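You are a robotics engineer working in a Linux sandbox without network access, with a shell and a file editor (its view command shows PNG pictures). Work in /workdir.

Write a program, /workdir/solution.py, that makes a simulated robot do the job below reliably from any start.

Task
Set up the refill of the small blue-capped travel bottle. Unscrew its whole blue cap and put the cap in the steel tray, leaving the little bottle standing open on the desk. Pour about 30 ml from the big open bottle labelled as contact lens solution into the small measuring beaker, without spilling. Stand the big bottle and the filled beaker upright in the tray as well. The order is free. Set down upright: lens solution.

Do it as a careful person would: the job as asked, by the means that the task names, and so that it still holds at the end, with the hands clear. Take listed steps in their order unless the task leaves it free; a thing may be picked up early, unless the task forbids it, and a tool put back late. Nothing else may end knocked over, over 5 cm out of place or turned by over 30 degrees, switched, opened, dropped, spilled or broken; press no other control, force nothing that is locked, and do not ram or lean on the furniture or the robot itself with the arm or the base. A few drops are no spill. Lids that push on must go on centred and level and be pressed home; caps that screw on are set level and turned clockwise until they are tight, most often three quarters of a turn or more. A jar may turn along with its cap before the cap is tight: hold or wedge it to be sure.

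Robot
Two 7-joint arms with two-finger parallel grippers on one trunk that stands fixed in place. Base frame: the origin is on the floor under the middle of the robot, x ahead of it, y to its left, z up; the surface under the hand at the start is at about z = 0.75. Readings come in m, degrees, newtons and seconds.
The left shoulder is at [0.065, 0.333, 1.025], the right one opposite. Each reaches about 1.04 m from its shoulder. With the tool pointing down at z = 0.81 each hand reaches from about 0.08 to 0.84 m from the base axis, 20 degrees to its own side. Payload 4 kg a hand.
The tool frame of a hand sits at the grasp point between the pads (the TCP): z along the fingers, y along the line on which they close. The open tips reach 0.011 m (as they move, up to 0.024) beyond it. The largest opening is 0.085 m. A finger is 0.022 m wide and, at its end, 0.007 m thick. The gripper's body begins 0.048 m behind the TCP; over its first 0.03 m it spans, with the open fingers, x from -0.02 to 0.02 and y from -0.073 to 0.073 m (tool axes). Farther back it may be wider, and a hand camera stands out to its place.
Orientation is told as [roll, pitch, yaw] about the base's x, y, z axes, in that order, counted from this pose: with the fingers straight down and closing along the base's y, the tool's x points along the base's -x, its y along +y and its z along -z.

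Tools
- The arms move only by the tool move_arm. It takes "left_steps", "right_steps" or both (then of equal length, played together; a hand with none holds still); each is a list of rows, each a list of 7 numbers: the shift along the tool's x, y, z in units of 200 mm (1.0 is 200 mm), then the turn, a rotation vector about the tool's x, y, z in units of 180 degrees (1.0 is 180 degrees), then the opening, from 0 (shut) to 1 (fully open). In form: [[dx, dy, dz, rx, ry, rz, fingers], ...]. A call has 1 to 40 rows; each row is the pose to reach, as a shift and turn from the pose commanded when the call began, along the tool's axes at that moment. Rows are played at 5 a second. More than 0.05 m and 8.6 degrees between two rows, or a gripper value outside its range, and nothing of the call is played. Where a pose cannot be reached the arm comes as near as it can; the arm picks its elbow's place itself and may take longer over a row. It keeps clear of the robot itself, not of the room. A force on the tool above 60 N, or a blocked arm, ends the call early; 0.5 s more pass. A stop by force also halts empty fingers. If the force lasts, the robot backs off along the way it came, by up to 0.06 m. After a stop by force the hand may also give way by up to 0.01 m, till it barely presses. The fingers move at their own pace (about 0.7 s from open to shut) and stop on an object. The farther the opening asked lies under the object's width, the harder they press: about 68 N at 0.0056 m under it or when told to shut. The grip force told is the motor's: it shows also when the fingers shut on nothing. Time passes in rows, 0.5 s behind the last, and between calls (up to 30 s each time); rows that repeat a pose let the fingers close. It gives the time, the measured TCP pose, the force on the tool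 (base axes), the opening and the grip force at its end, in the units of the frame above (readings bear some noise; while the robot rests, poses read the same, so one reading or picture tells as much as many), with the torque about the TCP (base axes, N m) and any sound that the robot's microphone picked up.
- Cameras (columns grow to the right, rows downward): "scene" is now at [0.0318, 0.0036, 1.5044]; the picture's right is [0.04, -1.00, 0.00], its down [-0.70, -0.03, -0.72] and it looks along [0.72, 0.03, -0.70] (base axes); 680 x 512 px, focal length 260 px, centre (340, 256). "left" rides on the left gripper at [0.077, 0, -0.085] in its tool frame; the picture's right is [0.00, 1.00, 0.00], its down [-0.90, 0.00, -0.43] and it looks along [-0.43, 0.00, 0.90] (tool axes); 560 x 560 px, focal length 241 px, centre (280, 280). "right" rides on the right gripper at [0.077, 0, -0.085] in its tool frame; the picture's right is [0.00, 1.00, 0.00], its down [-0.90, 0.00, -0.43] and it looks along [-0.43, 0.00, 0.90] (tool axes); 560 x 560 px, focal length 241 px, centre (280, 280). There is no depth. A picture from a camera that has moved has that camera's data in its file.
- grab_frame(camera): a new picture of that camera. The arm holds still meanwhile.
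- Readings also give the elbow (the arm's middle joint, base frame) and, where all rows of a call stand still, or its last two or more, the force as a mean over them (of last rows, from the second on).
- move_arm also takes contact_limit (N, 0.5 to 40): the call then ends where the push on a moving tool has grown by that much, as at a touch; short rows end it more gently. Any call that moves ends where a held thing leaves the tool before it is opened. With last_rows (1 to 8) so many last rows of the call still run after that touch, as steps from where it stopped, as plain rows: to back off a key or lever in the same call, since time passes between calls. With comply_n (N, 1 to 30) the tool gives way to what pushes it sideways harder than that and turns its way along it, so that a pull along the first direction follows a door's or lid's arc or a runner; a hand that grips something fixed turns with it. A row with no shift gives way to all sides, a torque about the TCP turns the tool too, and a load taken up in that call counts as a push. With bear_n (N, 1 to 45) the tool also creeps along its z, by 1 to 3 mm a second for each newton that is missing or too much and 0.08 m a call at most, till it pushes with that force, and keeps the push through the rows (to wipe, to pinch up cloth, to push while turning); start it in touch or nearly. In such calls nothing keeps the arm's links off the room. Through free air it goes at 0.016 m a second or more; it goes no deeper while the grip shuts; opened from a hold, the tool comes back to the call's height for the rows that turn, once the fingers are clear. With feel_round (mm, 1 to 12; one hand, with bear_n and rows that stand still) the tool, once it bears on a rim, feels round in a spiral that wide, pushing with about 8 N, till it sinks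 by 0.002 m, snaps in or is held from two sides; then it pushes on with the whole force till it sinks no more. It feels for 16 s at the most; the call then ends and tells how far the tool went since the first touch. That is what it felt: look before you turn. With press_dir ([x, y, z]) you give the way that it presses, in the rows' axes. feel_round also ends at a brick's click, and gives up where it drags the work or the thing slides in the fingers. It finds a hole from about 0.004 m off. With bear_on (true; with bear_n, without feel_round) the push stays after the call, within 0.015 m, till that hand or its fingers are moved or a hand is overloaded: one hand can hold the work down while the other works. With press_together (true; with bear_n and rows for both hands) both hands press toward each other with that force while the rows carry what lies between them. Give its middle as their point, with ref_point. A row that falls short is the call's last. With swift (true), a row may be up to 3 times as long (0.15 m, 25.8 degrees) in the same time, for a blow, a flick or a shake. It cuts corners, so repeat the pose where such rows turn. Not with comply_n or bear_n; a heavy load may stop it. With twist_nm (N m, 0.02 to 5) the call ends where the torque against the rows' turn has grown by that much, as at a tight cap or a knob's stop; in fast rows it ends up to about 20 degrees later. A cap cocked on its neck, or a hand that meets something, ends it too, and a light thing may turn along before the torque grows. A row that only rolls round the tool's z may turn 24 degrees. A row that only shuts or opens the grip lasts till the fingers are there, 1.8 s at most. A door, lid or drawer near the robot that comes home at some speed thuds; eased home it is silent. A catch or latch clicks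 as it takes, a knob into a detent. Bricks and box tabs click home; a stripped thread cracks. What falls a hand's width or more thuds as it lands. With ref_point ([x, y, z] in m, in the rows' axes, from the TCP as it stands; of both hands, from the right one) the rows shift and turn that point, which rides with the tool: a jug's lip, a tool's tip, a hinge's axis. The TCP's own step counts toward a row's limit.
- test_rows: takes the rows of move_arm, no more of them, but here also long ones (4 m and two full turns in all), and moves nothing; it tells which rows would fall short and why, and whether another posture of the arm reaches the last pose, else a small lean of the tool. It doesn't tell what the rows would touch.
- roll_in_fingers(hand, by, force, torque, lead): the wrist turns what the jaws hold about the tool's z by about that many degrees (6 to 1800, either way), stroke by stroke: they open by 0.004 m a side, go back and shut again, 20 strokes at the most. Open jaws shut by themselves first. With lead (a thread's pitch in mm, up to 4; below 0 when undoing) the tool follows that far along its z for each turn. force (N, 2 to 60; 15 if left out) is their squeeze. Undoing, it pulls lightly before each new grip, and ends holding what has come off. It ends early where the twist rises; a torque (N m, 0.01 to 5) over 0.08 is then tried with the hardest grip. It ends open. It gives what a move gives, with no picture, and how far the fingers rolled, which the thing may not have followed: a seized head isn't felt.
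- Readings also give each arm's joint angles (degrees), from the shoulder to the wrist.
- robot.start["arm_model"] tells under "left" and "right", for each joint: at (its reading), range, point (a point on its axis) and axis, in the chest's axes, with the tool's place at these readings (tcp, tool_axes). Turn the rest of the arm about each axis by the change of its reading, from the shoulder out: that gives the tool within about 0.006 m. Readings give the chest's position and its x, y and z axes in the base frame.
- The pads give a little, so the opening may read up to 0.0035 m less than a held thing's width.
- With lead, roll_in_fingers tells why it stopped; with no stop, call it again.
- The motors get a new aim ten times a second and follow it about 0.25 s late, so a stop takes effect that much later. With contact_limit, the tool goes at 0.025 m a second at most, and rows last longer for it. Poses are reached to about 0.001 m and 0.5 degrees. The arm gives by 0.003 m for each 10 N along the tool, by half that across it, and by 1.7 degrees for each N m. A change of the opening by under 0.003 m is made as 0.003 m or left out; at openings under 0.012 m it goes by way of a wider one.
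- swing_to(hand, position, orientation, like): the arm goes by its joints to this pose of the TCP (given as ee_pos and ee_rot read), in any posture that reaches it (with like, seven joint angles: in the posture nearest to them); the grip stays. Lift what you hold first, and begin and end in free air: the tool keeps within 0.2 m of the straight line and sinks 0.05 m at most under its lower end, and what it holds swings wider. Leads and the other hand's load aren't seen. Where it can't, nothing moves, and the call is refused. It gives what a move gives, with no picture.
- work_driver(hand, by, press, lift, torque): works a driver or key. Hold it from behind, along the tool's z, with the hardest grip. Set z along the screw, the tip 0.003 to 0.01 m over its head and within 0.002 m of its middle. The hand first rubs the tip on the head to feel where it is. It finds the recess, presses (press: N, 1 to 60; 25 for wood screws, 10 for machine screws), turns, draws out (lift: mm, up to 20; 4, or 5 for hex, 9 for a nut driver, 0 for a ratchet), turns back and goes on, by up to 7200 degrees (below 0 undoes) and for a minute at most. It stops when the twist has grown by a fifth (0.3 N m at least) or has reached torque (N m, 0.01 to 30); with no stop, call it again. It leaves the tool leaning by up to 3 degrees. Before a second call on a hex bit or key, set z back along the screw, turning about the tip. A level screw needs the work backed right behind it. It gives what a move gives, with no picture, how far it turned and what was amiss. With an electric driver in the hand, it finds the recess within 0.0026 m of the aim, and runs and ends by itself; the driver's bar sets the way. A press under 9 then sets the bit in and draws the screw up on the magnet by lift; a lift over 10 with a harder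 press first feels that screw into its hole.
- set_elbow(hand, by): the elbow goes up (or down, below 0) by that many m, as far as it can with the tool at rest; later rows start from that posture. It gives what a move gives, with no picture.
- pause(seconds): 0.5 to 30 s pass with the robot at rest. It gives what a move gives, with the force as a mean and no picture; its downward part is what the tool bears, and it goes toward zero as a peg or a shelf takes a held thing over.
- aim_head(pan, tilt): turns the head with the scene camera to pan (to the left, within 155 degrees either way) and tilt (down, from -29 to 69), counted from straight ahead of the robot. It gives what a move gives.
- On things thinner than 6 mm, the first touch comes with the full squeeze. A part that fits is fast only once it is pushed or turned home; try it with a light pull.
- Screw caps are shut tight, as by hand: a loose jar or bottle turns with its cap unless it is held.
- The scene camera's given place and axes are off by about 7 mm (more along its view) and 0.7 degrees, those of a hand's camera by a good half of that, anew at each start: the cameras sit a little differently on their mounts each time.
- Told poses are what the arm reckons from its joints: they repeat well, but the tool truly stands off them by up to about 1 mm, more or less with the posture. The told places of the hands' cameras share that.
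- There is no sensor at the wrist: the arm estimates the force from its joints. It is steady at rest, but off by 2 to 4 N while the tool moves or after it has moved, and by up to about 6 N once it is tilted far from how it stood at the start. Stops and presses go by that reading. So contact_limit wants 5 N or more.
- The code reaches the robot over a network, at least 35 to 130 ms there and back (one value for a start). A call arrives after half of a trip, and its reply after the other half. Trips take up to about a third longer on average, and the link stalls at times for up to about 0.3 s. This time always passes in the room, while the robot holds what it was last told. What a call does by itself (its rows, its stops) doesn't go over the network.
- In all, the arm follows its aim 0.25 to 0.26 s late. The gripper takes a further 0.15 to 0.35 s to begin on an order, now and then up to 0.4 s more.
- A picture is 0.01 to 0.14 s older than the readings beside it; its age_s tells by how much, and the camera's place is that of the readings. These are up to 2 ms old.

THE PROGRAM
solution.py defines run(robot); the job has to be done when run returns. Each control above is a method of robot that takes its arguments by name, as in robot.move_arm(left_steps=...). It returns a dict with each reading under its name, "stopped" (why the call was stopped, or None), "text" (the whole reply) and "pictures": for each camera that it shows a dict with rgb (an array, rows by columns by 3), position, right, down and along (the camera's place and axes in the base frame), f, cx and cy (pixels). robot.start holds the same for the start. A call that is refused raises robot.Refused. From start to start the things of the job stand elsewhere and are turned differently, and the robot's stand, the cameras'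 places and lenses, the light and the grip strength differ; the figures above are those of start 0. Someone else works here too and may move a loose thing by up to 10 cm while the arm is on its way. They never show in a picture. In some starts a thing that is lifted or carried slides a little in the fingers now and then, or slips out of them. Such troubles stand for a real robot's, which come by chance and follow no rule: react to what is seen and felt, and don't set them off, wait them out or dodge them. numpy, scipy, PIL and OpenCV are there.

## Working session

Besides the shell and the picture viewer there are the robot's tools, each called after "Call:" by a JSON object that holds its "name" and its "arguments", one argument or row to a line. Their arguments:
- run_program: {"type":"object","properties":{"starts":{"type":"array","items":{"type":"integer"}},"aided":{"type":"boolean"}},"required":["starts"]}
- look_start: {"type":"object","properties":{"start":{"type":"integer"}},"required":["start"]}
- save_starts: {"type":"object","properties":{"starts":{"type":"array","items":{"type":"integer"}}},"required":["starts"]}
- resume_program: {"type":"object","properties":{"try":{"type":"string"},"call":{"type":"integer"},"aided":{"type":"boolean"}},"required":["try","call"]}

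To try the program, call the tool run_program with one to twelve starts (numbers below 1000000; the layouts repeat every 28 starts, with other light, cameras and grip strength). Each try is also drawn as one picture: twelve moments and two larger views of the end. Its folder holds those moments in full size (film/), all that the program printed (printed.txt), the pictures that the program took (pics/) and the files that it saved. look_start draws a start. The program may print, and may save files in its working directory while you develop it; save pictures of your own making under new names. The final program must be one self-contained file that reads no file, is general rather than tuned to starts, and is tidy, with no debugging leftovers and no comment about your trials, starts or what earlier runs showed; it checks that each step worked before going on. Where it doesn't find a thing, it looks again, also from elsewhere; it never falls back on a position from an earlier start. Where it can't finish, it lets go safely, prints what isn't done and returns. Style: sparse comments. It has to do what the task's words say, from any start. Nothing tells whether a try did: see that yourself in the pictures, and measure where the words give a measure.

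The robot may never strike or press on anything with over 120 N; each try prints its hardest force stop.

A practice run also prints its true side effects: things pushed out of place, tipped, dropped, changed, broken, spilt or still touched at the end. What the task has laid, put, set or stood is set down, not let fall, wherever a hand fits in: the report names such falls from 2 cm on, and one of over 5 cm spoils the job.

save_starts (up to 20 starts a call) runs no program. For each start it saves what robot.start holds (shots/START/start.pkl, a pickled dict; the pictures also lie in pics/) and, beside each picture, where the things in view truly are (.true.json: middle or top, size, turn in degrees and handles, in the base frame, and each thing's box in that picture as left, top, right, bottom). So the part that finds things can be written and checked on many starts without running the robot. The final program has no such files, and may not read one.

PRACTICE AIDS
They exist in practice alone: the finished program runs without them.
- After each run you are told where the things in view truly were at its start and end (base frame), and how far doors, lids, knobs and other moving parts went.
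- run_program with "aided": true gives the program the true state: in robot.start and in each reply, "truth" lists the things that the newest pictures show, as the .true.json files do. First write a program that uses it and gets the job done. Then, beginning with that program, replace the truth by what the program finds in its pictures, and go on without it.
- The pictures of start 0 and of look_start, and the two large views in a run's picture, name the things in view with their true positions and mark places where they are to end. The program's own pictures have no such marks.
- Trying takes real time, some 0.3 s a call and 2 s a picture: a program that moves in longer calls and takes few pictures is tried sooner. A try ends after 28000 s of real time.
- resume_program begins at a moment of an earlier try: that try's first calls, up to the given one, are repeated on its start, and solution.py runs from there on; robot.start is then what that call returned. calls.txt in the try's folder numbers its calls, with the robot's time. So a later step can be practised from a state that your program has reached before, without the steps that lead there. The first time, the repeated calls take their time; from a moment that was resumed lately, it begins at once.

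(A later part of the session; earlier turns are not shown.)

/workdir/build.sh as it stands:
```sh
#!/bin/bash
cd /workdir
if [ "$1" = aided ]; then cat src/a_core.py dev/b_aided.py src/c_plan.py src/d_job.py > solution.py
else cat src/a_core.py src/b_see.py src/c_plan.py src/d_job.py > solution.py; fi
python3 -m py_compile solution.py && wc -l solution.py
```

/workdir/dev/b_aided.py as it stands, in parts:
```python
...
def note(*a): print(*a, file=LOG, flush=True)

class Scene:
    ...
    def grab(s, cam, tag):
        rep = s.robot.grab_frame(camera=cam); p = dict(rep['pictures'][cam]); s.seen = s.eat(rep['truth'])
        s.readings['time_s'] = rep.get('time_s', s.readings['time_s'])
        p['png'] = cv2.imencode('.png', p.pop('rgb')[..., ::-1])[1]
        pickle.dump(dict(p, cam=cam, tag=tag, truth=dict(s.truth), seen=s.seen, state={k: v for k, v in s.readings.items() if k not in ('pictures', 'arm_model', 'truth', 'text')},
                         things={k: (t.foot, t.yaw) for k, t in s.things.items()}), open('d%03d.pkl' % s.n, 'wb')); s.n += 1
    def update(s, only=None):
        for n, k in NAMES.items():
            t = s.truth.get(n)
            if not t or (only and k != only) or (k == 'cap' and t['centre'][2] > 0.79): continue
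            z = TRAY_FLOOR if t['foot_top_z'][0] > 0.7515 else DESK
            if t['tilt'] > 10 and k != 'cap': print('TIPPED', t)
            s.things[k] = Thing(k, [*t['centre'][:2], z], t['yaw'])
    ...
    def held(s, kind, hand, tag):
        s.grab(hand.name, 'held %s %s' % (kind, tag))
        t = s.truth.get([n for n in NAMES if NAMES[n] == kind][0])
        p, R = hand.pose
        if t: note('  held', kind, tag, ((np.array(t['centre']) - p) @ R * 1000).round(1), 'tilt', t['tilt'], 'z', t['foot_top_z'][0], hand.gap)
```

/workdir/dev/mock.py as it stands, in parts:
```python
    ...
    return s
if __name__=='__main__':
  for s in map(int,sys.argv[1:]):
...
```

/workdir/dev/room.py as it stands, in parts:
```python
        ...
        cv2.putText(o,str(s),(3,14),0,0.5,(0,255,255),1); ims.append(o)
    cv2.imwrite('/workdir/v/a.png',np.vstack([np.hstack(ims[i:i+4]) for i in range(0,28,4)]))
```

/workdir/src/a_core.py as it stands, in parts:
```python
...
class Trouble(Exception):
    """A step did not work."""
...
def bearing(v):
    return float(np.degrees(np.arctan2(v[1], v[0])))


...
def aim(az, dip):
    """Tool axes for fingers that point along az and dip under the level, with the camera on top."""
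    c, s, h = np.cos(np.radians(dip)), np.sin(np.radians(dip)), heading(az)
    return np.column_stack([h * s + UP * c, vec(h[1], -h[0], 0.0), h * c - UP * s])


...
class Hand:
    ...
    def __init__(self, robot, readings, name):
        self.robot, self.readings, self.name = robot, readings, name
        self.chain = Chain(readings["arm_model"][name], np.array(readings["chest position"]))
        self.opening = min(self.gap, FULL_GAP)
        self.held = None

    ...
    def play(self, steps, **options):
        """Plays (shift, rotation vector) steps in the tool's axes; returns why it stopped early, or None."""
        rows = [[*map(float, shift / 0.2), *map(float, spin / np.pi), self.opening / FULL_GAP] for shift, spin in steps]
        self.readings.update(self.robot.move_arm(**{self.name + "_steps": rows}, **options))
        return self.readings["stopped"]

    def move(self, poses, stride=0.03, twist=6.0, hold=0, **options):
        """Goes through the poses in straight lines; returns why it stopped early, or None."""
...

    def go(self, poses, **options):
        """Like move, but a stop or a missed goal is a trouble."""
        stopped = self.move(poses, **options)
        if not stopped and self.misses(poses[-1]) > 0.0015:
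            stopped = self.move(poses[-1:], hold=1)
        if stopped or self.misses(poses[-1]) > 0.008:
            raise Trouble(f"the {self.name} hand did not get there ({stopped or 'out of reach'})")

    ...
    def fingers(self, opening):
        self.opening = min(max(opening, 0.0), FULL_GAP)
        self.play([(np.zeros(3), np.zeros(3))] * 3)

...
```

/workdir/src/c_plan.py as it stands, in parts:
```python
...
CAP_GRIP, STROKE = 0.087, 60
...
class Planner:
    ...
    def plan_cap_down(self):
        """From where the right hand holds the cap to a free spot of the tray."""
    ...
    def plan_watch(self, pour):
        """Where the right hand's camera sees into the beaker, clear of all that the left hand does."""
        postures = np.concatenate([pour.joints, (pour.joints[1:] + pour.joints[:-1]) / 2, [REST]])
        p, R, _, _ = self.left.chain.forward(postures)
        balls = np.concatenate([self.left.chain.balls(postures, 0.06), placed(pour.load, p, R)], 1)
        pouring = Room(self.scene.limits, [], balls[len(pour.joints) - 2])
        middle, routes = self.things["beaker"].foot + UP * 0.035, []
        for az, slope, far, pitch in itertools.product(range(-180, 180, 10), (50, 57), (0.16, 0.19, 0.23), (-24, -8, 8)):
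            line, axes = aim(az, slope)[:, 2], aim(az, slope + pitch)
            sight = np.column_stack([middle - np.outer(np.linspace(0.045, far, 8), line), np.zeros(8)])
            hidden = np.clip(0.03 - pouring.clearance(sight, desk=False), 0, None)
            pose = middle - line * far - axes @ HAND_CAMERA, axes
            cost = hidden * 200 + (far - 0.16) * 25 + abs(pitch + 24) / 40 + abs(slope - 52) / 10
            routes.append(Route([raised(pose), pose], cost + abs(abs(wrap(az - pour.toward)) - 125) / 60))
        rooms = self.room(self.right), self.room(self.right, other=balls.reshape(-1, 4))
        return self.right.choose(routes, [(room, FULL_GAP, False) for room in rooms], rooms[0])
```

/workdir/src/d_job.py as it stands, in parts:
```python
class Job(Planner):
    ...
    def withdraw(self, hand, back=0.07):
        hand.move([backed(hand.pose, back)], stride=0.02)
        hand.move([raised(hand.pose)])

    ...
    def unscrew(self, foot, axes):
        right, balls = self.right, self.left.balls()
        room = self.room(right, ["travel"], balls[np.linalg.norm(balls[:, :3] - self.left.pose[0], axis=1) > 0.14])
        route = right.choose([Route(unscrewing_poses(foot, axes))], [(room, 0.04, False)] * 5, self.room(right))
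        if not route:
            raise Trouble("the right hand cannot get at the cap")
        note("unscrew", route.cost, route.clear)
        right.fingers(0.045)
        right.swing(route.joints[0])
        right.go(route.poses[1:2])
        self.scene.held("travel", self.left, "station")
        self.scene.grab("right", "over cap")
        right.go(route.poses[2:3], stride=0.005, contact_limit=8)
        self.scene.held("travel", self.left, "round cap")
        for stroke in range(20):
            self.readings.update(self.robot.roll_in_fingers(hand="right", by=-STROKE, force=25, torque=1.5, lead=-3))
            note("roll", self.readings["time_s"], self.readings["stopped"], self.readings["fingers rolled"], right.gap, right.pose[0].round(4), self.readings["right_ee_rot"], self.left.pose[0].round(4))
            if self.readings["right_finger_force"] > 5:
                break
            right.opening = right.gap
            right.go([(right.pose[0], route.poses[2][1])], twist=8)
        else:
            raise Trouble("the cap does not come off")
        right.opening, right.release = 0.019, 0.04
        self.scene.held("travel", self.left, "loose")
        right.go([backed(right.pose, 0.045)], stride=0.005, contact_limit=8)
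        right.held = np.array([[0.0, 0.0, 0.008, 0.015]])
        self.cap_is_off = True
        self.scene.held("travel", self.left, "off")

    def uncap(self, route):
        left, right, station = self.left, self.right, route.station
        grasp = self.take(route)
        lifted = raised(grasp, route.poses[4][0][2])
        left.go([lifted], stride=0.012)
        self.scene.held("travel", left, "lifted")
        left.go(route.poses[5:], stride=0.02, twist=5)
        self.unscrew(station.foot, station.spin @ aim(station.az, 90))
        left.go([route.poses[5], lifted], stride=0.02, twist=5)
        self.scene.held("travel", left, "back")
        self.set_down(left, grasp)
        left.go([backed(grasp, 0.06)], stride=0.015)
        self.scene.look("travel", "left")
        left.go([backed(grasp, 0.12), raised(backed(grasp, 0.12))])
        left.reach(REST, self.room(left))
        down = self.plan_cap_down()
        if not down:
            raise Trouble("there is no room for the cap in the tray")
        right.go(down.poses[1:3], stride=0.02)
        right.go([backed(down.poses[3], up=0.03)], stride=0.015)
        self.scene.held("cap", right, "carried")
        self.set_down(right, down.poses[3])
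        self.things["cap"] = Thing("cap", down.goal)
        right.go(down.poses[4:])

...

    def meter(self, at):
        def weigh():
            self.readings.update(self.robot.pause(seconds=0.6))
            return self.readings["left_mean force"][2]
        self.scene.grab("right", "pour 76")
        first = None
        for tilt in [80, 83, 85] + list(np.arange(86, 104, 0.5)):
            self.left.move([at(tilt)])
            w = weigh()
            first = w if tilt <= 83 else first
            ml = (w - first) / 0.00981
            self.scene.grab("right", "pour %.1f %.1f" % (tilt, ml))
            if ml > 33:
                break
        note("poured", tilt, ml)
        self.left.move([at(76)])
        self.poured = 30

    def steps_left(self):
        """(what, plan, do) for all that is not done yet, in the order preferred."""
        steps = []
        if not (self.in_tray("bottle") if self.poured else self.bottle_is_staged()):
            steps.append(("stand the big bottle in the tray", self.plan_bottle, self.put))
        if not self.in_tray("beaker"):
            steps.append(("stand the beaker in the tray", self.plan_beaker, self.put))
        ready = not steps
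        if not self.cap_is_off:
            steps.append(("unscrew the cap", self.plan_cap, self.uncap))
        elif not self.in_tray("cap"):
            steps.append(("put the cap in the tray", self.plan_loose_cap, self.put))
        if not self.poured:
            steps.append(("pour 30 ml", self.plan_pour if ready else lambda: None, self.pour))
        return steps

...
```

View /workdir/runs/009_start0/film.png

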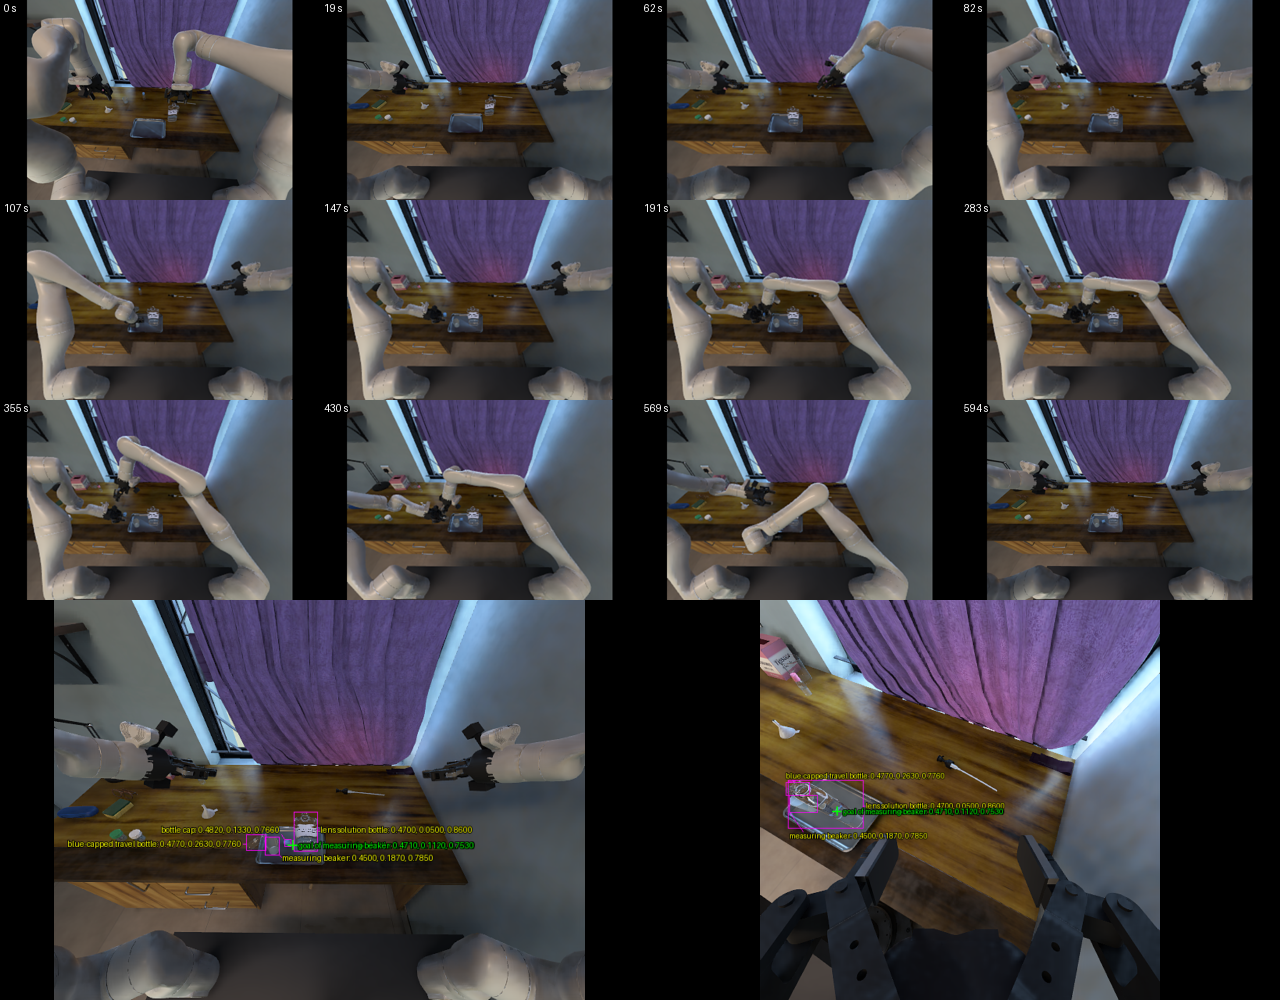

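```bash
cd /workdir; cat > dev/data.py <<'EOF'
import pickle,glob,cv2,numpy as np,sys,os
def load(f):
    d=pickle.load(open(f,'rb')); d['rgb']=cv2.imdecode(d['png'],1)[...,::-1].copy(); d['file']=f; return d
def frames(run,tag='',cam=None):
    out=[]
    for f in sorted(glob.glob(f'/workdir/runs/{run}*/d[0-9]*.pkl')):
        d=pickle.load(open(f,'rb'))
        if d['tag'].startswith(tag) and cam in (None,d['cam']): d['rgb']=cv2.imdecode(d['png'],1)[...,::-1].copy(); d['file']=f; out.append(d)
    return out
def proj(p,X):
    D=np.asarray(X)-p['position']; w=D@p['along']
    return np.stack([p['cx']+p['f']*(D@p['right'])/w, p['cy']+p['f']*(D@p['down'])/w],-1)
def sheet(ims,cols,out,labels=None):
    h=max(i.shape[0] for i in ims);w=max(i.shape[1] for i in ims); rows=(len(ims)+cols-1)//cols
    M=np.zeros((rows*h,cols*w,3),np.uint8)
    for k,i in enumerate(ims):
        i=np.ascontiguousarray(i[...,::-1]) if i.ndim==3 else cv2.cvtColor(i,cv2.COLOR_GRAY2BGR)
        if labels: cv2.putText(i,str(labels[k]),(3,12),0,0.42,(0,255,255),1)
        M[k//cols*h:k//cols*h+i.shape[0],k%cols*w:k%cols*w+i.shape[1]]=i
    cv2.imwrite(out,M)
def crop(d,X,half,size):
    "square crop round the point X, half in metres"
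    u,v=proj(d,X); r=half*d['f']/((np.asarray(X)-d['position'])@d['along']); k=size/(2*r)
    M=np.array([[k,0,size/2-k*(u-.5)-.5],[0,k,size/2-k*(v-.5)-.5]])
    return cv2.warpAffine(d['rgb'],M,(size,size),flags=cv2.INTER_CUBIC)
if __name__=='__main__':
    fr=frames(sys.argv[1],sys.argv[2]); sc=float(sys.argv[4]) if len(sys.argv)>4 else 1
    if len(sys.argv)>5: fr=eval('fr['+sys.argv[5]+']')
    sheet([cv2.resize(d['rgb'],None,fx=sc,fy=sc,interpolation=cv2.INTER_AREA) for d in fr],int(sys.argv[3]),'/workdir/v/a.png',[d['file'][-8:-4]+' '+d['tag'] for d in fr])
EOF
python3 - <<'EOF'
import sys; sys.path.insert(0,'/workdir/dev')
from data import *
fr=frames('009','pour')+frames('009','filled')
sheet([crop(d,np.array(d['truth']['measuring beaker']['centre'])+[0,0,0.01],0.075,400) for d in fr],4,'/workdir/v/b.png',[d['tag'] for d in fr])
for d in fr: print(d['tag'],d['state']['time_s'],d['state'].get('left_mean force'),d['state']['left_moment'],d['truth']['lens solution bottle'])
EOF
python3 dev/data.py 009 survey 3 1 0:3
```

```text
pour 76 536.7 [3.7, 5.51, 0.02] [-0.26, -0.08, -0.24] {'name': 'lens solution bottle', 'centre': [0.558, 0.217, 0.86], 'size': [0.082, 0.043, 0.212], 'yaw': 97.0, 'tilt': 76, 'foot_top_z': [0.797, 0.924]}
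pour 80.0 0.0 539.1 [0.61, 2.91, -4.2] [-0.44, -0.12, -0.28] {'name': 'lens solution bottle', 'centre': [0.559, 0.216, 0.853], 'size': [0.082, 0.043, 0.212], 'yaw': 99.0, 'tilt': 80, 'foot_top_z': [0.796, 0.91]}
pour 83.0 0.0 541.3 [1.9, 3.4, -2.87] [-0.28, -0.11, -0.42] {'name': 'lens solution bottle', 'centre': [0.559, 0.217, 0.848], 'size': [0.082, 0.043, 0.212], 'yaw': 101.0, 'tilt': 83, 'foot_top_z': [0.796, 0.9]}
pour 85.0 -40.8 543.5 [0.91, 0.39, -3.27] [-0.16, -0.1, -0.24] {'name': 'lens solution bottle', 'centre': [0.559, 0.217, 0.845], 'size': [0.082, 0.043, 0.212], 'yaw': 102.0, 'tilt': 85, 'foot_top_z': [0.796, 0.894]}
pour 86.0 -65.2 545.8 [2.49, 1.44, -3.51] [-0.22, 0.01, -0.46] {'name': 'lens solution bottle', 'centre': [0.559, 0.216, 0.843], 'size': [0.082, 0.043, 0.212], 'yaw': 102.0, 'tilt': 86, 'foot_top_z': [0.796, 0.889]}
pour 86.5 92.8 548.0 [2.42, -0.19, -1.96] [0.01, -0.05, -0.31] {'name': 'lens solution bottle', 'centre': [0.559, 0.217, 0.842], 'size': [0.082, 0.043, 0.212], 'yaw': 103.0, 'tilt': 87, 'foot_top_z': [0.797, 0.887]}
filled 558.8 [2.42, -0.19, -1.96] [-0.53, -0.07, -0.36] {'name': 'lens solution bottle', 'centre': [0.469, 0.049, 0.9], 'size': [0.082, 0.043, 0.212], 'yaw': 89.0, 'tilt': 0, 'foot_top_z': [0.794, 1.007]}
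```

View /workdir/v/b.png

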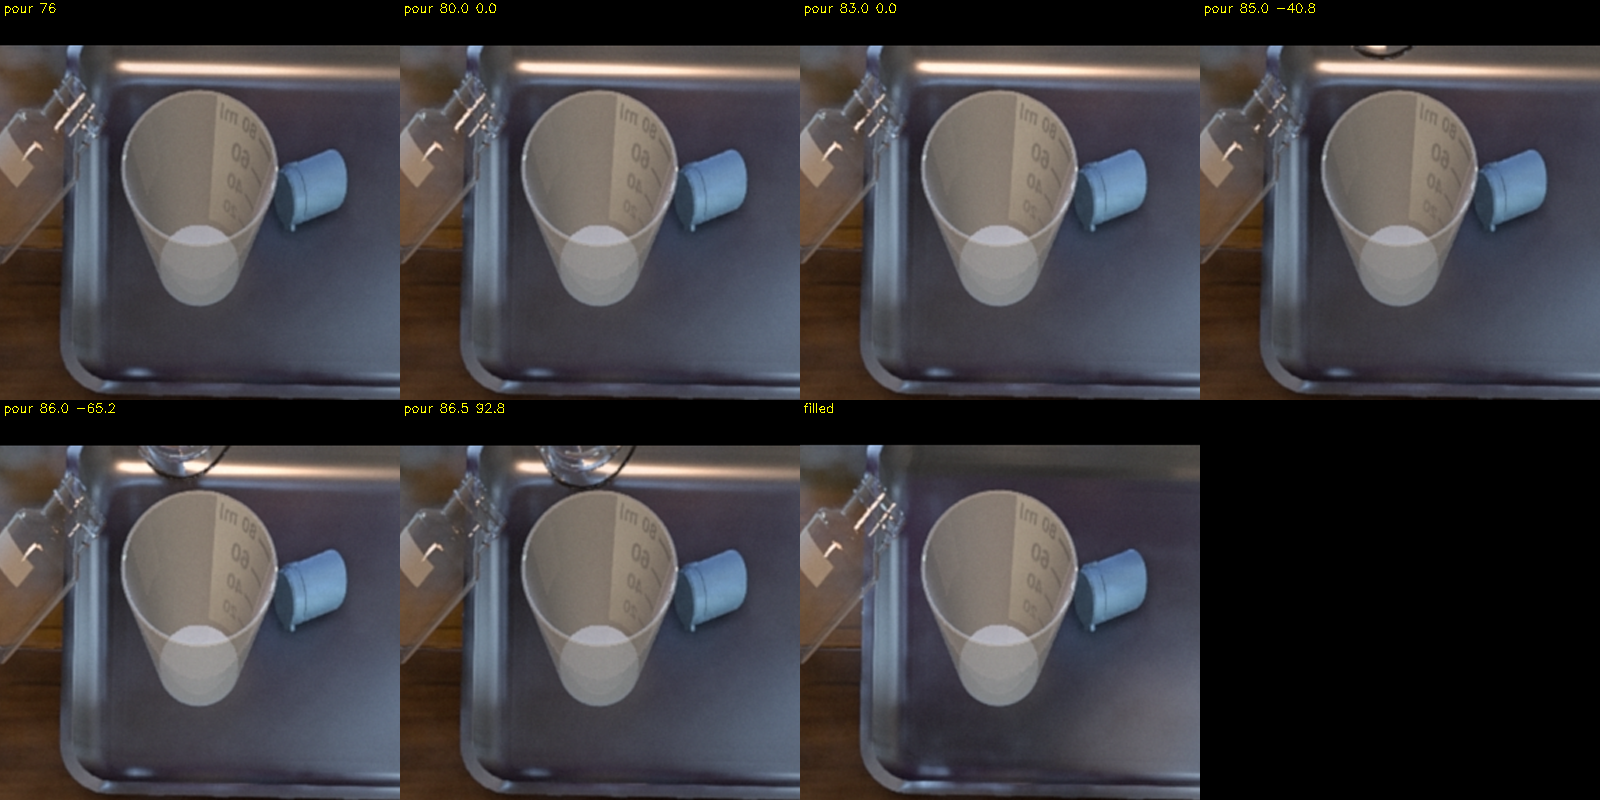

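View /workdir/v/a.png

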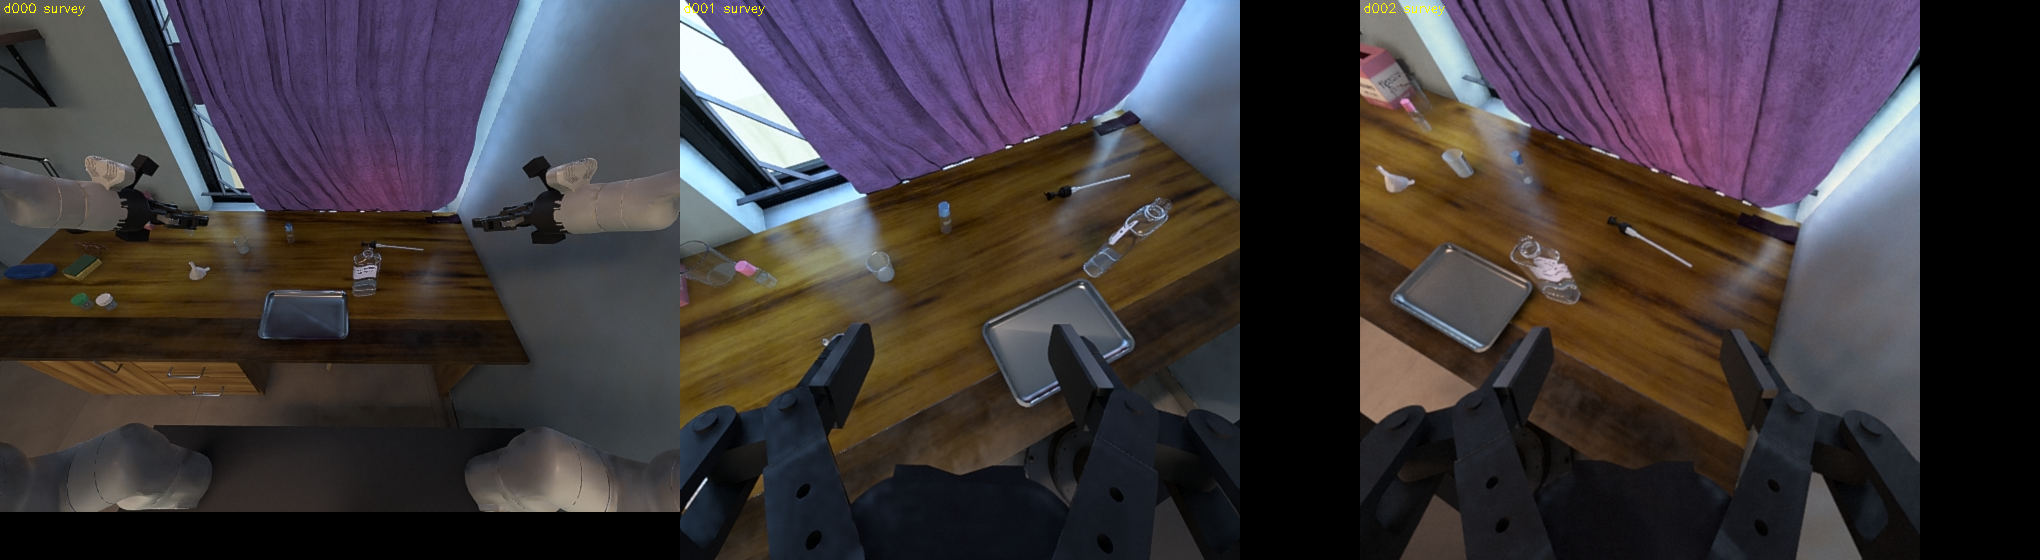

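```bash
cd /workdir; python3 - <<'EOF'
import sys; sys.path.insert(0,'/workdir/dev')
from data import *
fr=[pickle.load(open(f'runs/005_start1/{n}.pkl','rb')) for n in ('p85','p88','p91','p92','p93','pend')]
c=np.array([0.68,0.051,0.833])
ims=[crop(d,c,0.05,300) for d in fr]
def wall(d,c,z0):
    az0=np.arctan2(*(c-d['position'])[1::-1])
    a=az0-np.radians(np.linspace(-90,90,300)); h=np.linspace(0.066,-0.009,300)
    r=0.0175+0.0065*h/0.062
    X=np.stack([c[0]+r[:,None]*np.cos(a),c[1]+r[:,None]*np.sin(a),np.broadcast_to(z0+h[:,None],(300,300))],-1)
    uv=proj(d,X).astype('f4')-.5
    return cv2.remap(d['rgb'],uv[...,0],uv[...,1],cv2.INTER_CUBIC)
W=[wall(d,c,0.802) for d in fr]
D=[np.clip(128+3*(w.astype(int)-W[1]),0,255).astype('u1') for w in W]
sheet(ims+W+D,6,'v/a.png')
EOF
```

```text
(no output)
```

View /workdir/v/a.png

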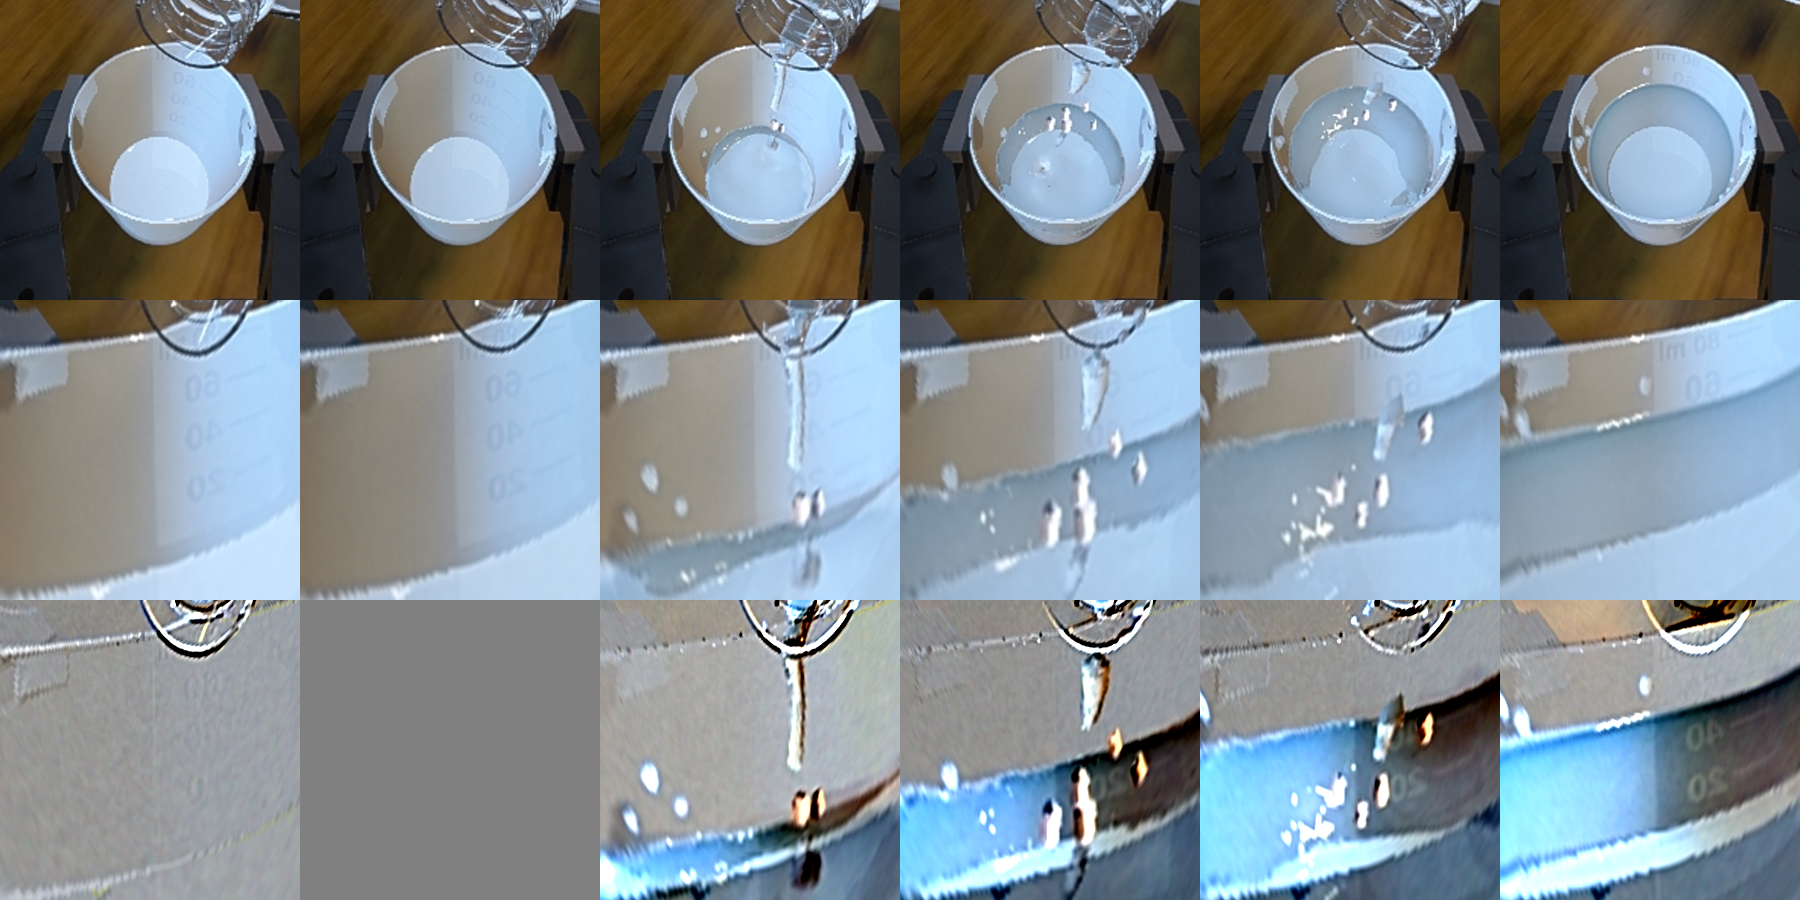

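```bash
cd /workdir; python3 - <<'EOF'
s=open('src/c_plan.py').read()
s=s.replace("(0.16, 0.19, 0.23), (-24, -8, 8))","(0.16, 0.19, 0.23), (-26, -18, -8))")
open('src/c_plan.py','w').write(s)
s=open('src/a_core.py').read()
s=s.replace('''    def go(self, poses, **options):''','''    def nudge(self, before, after):
        """Makes the small move between two poses without regard to the readings' noise."""
        p, R = before
        return self.play([(R.T @ (after[0] - p), Rotation.from_matrix(R.T @ after[1]).as_rotvec())])

    def go(self, poses, **options):''')
open('src/a_core.py','w').write(s)
s=open('src/d_job.py').read()
s=s.replace("for stroke in range(20):","for _ in range(7):").replace("by=-STROKE,","by=-3 * STROKE,")
s=s.replace('''        self.unscrew(station.foot, station.spin @ aim(station.az, 90))
''','''        try:
            self.unscrew(station.foot, station.spin @ aim(station.az, 90))
        except Trouble as trouble:
            print("Trouble:", trouble)
            self.scene.held("travel", left, "trouble"); self.scene.held("cap", right, "trouble")
            right.fingers(0.045)
            self.withdraw(right, 0.05)
''').replace('''        down = self.plan_cap_down()
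''','''        if right.held is None:
            return
        down = self.plan_cap_down()
''')
a=s.index('    def meter('); b=s.index('    def steps_left')
s=s[:a]+'''    def meter(self, at):
        self.scene.zero_gauge()
        tilt, ml, gain = 76.0, 0.0, 0.0
        while ml + gain / 2 < 29.5 and tilt < 112:
            step = 1.5 if tilt < 82 else 0.6 if ml < 1.5 else 0.2 if gain < 1.5 else 0.0 if gain < 4 else -0.3
            if self.left.nudge(at(tilt), at(tilt + step)):
                raise Trouble(self.readings["stopped"])
            tilt, before, ml = tilt + step, ml, self.scene.gauge("%.1f" % (tilt + step))
            gain = ml - before
            note("  pour", self.readings["time_s"], "%.1f %.1f" % (tilt, ml))
        self.left.move([at(76)])
        self.readings.update(self.robot.pause(seconds=1.5))
        self.poured = self.scene.gauge("end")
        note("poured", self.poured)

'''+s[b:]
open('src/d_job.py','w').write(s)
s=open('dev/b_aided.py').read()
s=s.replace("        p['png'] = cv2","        s.pic = dict(p); p['png'] = cv2")
s+='''    def wall(s):
        d, c = s.pic, s.things['beaker'].foot
        a = np.radians(bearing(c - d['position']) + np.linspace(-45, 45, 31)); s.h = np.arange(-0.006, 0.05, 0.0005); r = 0.018 + 0.1 * s.h
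        X = np.stack([c[0] + r[:, None] * np.cos(a), c[1] + r[:, None] * np.sin(a), np.broadcast_to(c[2] + s.h[:, None], (len(r), 31))], -1) - d['position']
        w = X @ d['along']
        return cv2.remap(cv2.GaussianBlur(d['rgb'].astype('f4'), (0, 0), 0.7), (d['cx'] - .5 + d['f'] * (X @ d['right']) / w).astype('f4'), (d['cy'] - .5 + d['f'] * (X @ d['down']) / w).astype('f4'), 1)
    def zero_gauge(s):
        s.grab('right', 'pour zero'); s.empty = s.wall()
    def gauge(s, tag):
        s.grab('right', 'pour ' + tag)
        D = np.log((s.wall() + 10) / (s.empty + 10)); D -= np.median(D[s.h > 0.038], (0, 1))
        prof = np.median(np.linalg.norm(D, axis=2), 1)
        wet = np.cumsum(np.clip(prof / 0.05, 0, 2) - 1 + 1e-3); wet -= np.minimum.accumulate(wet)
        if wet.max() < 3: return 0.0
        h = max(s.h[wet.argmax()], 0.002) - 0.001
        return float(np.pi * (0.018 + 0.05 * h) ** 2 * h * 1e6) + 1
'''
open('dev/b_aided.py','w').write(s)
EOF
./build.sh aided
```

```text
902 solution.py
```

Call:
{"name": "run_program", "arguments": {
  "starts": [2,3,11,14],
  "aided": true
}}

```text
start 2: the program ran to its end; ended at 584 s after 274 calls; force stops 0; side effects: none; picture: runs/010_start2/film.png
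truly, at the start (base frame, m): blue-capped travel bottle middle [0.839, 0.045, 0.79], turned -80.0 degrees; steel tray top [0.48, -0.05, 0.753], turned -92.0 degrees; lens solution bottle middle [0.667, -0.009, 0.856], turned -85.0 degrees; measuring beaker middle [0.767, 0.003, 0.781], turned 61.0 degrees; steel tray middle [0.48, -0.05, 0.759], turned -90.0 degrees
truly, at the end (base frame, m): blue-capped travel bottle middle [0.837, 0.043, 0.79], turned -79.0 degrees; steel tray top [0.48, -0.05, 0.753], turned -92.0 degrees; lens solution bottle middle [0.478, -0.113, 0.86], turned -90.0 degrees; measuring beaker middle [0.459, 0.025, 0.785], turned 61.0 degrees
truly, parts that move: blue flip lid turns from 0 (shut) to 150 (open) degrees: -0 at the start, -0 to -0 on the way, -0 at the end; pump head slides from 0 (shut) to 13 (open) mm: -0 at the start, -0 to -0 on the way, -0 at the end; pink flip lid turns from 0 (shut) to 150 (open) degrees: -0 at the start, -0 to -0 on the way, -0 at the end; middle desk drawer slides from 0 (shut) to 390 (open) mm: 0 at the start, 0 to 0 on the way, 0 at the end
Trouble: the right hand did not get there (stopped in row 3 (right hand): the force on the tool changed by as much as was asked; the commanded pose now lies on the row's line, as far along as the tool got)
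Trouble: the left hand did not get there (out of reach)
Trouble: the right hand did not get there (stopped in row 4 (right hand): the force on the tool changed by as much as was asked; the commanded pose now lies on the row's line, as far along as the tool got)
Trouble: the left hand did not get there (out of reach)
Trouble: the left hand did not get there (out of reach)
Trouble: the beaker cannot be watched
Trouble: the beaker cannot be watched
Trouble: the beaker cannot be watched
Not done: pour 30 ml

start 3: the program crashed; ended at 292 s after 142 calls; force stops 0; side effects: travel/cap on the floor; picture: runs/010_start3/film.png
truly, at the start (base frame, m): blue-capped travel bottle middle [0.879, 0.148, 0.79], turned -80.0 degrees; steel tray top [0.52, 0.052, 0.753], turned -92.0 degrees; lens solution bottle middle [0.632, -0.23, 0.856], turned 43.0 degrees; measuring beaker middle [0.812, 0.03, 0.781], turned 61.0 degrees; steel tray middle [0.52, 0.052, 0.759], turned -90.0 degrees
truly, at the end (base frame, m): blue-capped travel bottle middle [0.879, 0.148, 0.79], turned -81.0 degrees; steel tray top [0.52, 0.052, 0.753], turned -92.0 degrees; lens solution bottle middle [0.518, -0.011, 0.86], turned 91.0 degrees; measuring beaker middle [0.5, 0.125, 0.785], turned 31.0 degrees
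truly, parts that move: pump head slides from 0 (shut) to 13 (open) mm: -0 at the start, -0 to -0 on the way, -0 at the end; blue flip lid turns from 0 (shut) to 150 (open) degrees: -0 at the start, -0 to -0 on the way, -0 at the end
Trouble: the right hand did not get there (stopped in row 1 (right hand): the held thing left the tool; the commanded pose is now the measured one)
Trouble: the left hand did not get there (out of reach)
Traceback (most recent call last):
  File "solution.py", line 902, in run
    Job(robot).run()
    ~~~~~~~~~~~~~~^^
  File "solution.py", line 884, in run
    route = plan()
  File "solution.py", line 650, in plan_loose_cap
    cap, plans = self.things["cap"], []
                 ~~~~~~~~~~~^^^^^^^
KeyError: 'cap'

start 11: the program ran to its end; ended at 527 s after 243 calls; force stops 0; side effects: none; picture: runs/010_start11/film.png
truly, at the start (base frame, m): blue-capped travel bottle middle [0.879, -0.081, 0.79], turned -80.0 degrees; steel tray top [0.52, -0.177, 0.753], turned -92.0 degrees; lens solution bottle middle [0.82, -0.021, 0.856], turned 102.0 degrees; measuring beaker middle [0.792, -0.24, 0.781], turned -50.0 degrees; steel tray middle [0.52, -0.177, 0.759], turned -90.0 degrees; screw pump middle [0.745, -0.261, 0.767], turned -18.0 degrees
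truly, at the end (base frame, m): blue-capped travel bottle middle [0.879, -0.08, 0.79], turned -77.0 degrees; steel tray top [0.52, -0.177, 0.753], turned -92.0 degrees; lens solution bottle middle [0.519, -0.241, 0.86], turned 91.0 degrees; measuring beaker middle [0.5, -0.101, 0.785], turned -50.0 degrees; steel tray middle [0.52, -0.177, 0.759], turned -90.0 degrees; blue flip lid middle [0.561, -0.119, 0.776], turned to -0.0 degrees (shut 0.0, open 150.0)
truly, parts that move: pump head slides from 0 (shut) to 13 (open) mm: -0 at the start, -0 to -0 on the way, -0 at the end; blue flip lid turns from 0 (shut) to 150 (open) degrees: -0 at the start, -0 to -0 on the way, -0 at the end
Trouble: the right hand did not get there (stopped in row 4 (right hand): the force on the tool changed by as much as was asked; the commanded pose now lies on the row's line, as far along as the tool got)
Trouble: the right hand did not get there (stopped in row 4 (right hand): the force on the tool changed by as much as was asked; the commanded pose now lies on the row's line, as far along as the tool got)
Trouble: the beaker cannot be watched
Trouble: the beaker cannot be watched
Trouble: the beaker cannot be watched
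Trouble: the beaker cannot be watched
Not done: pour 30 ml

start 14: the program ran to its end; ended at 937 s after 422 calls; force stops 0; side effects: none; picture: runs/010_start14/film.png
truly, at the start (base frame, m): blue-capped travel bottle middle [0.944, 0.045, 0.79], turned -80.0 degrees; steel tray top [0.585, -0.05, 0.753], turned -92.0 degrees; lens solution bottle middle [0.94, -0.141, 0.856], turned 103.0 degrees; measuring beaker middle [0.798, -0.087, 0.781], turned 84.0 degrees; steel tray middle [0.585, -0.05, 0.759], turned -90.0 degrees
truly, at the end (base frame, m): blue-capped travel bottle middle [0.937, 0.047, 0.79], turned -92.0 degrees; steel tray top [0.585, -0.05, 0.753], turned -92.0 degrees; lens solution bottle middle [0.585, -0.113, 0.86], turned 90.0 degrees; measuring beaker middle [0.564, 0.024, 0.785], turned 83.0 degrees
truly, parts that move: blue flip lid turns from 0 (shut) to 150 (open) degrees: -0 at the start, -0 to 17.5 on the way, 11.7 at the end; pump head slides from 0 (shut) to 13 (open) mm: -0 at the start, -0 to -0 on the way, -0 at the end
Trouble: the right hand did not get there (out of reach)
Trouble: the right hand did not get there (out of reach)
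Trouble: the right hand did not get there (stopped in row 4 (right hand): the force on the tool changed by as much as was asked; the commanded pose now lies on the row's line, as far along as the tool got)
Trouble: the right hand did not get there (stopped in row 4 (right hand): the force on the tool changed by as much as was asked; the commanded pose now lies on the row's line, as far along as the tool got)
Trouble: the right hand did not get there (stopped in row 4 (right hand): the force on the tool changed by as much as was asked; the commanded pose now lies on the row's line, as far along as the tool got)
Trouble: the right hand did not get there (stopped in row 3 (right hand): the force on the tool changed by as much as was asked; the commanded pose now lies on the row's line, as far along as the tool got)
Trouble: the right hand did not get there (stopped in row 4 (right hand): the force on the tool changed by as much as was asked; the commanded pose now lies on the row's line, as far along as the tool got)
Not done: unscrew the cap
Not done: pour 30 ml
```

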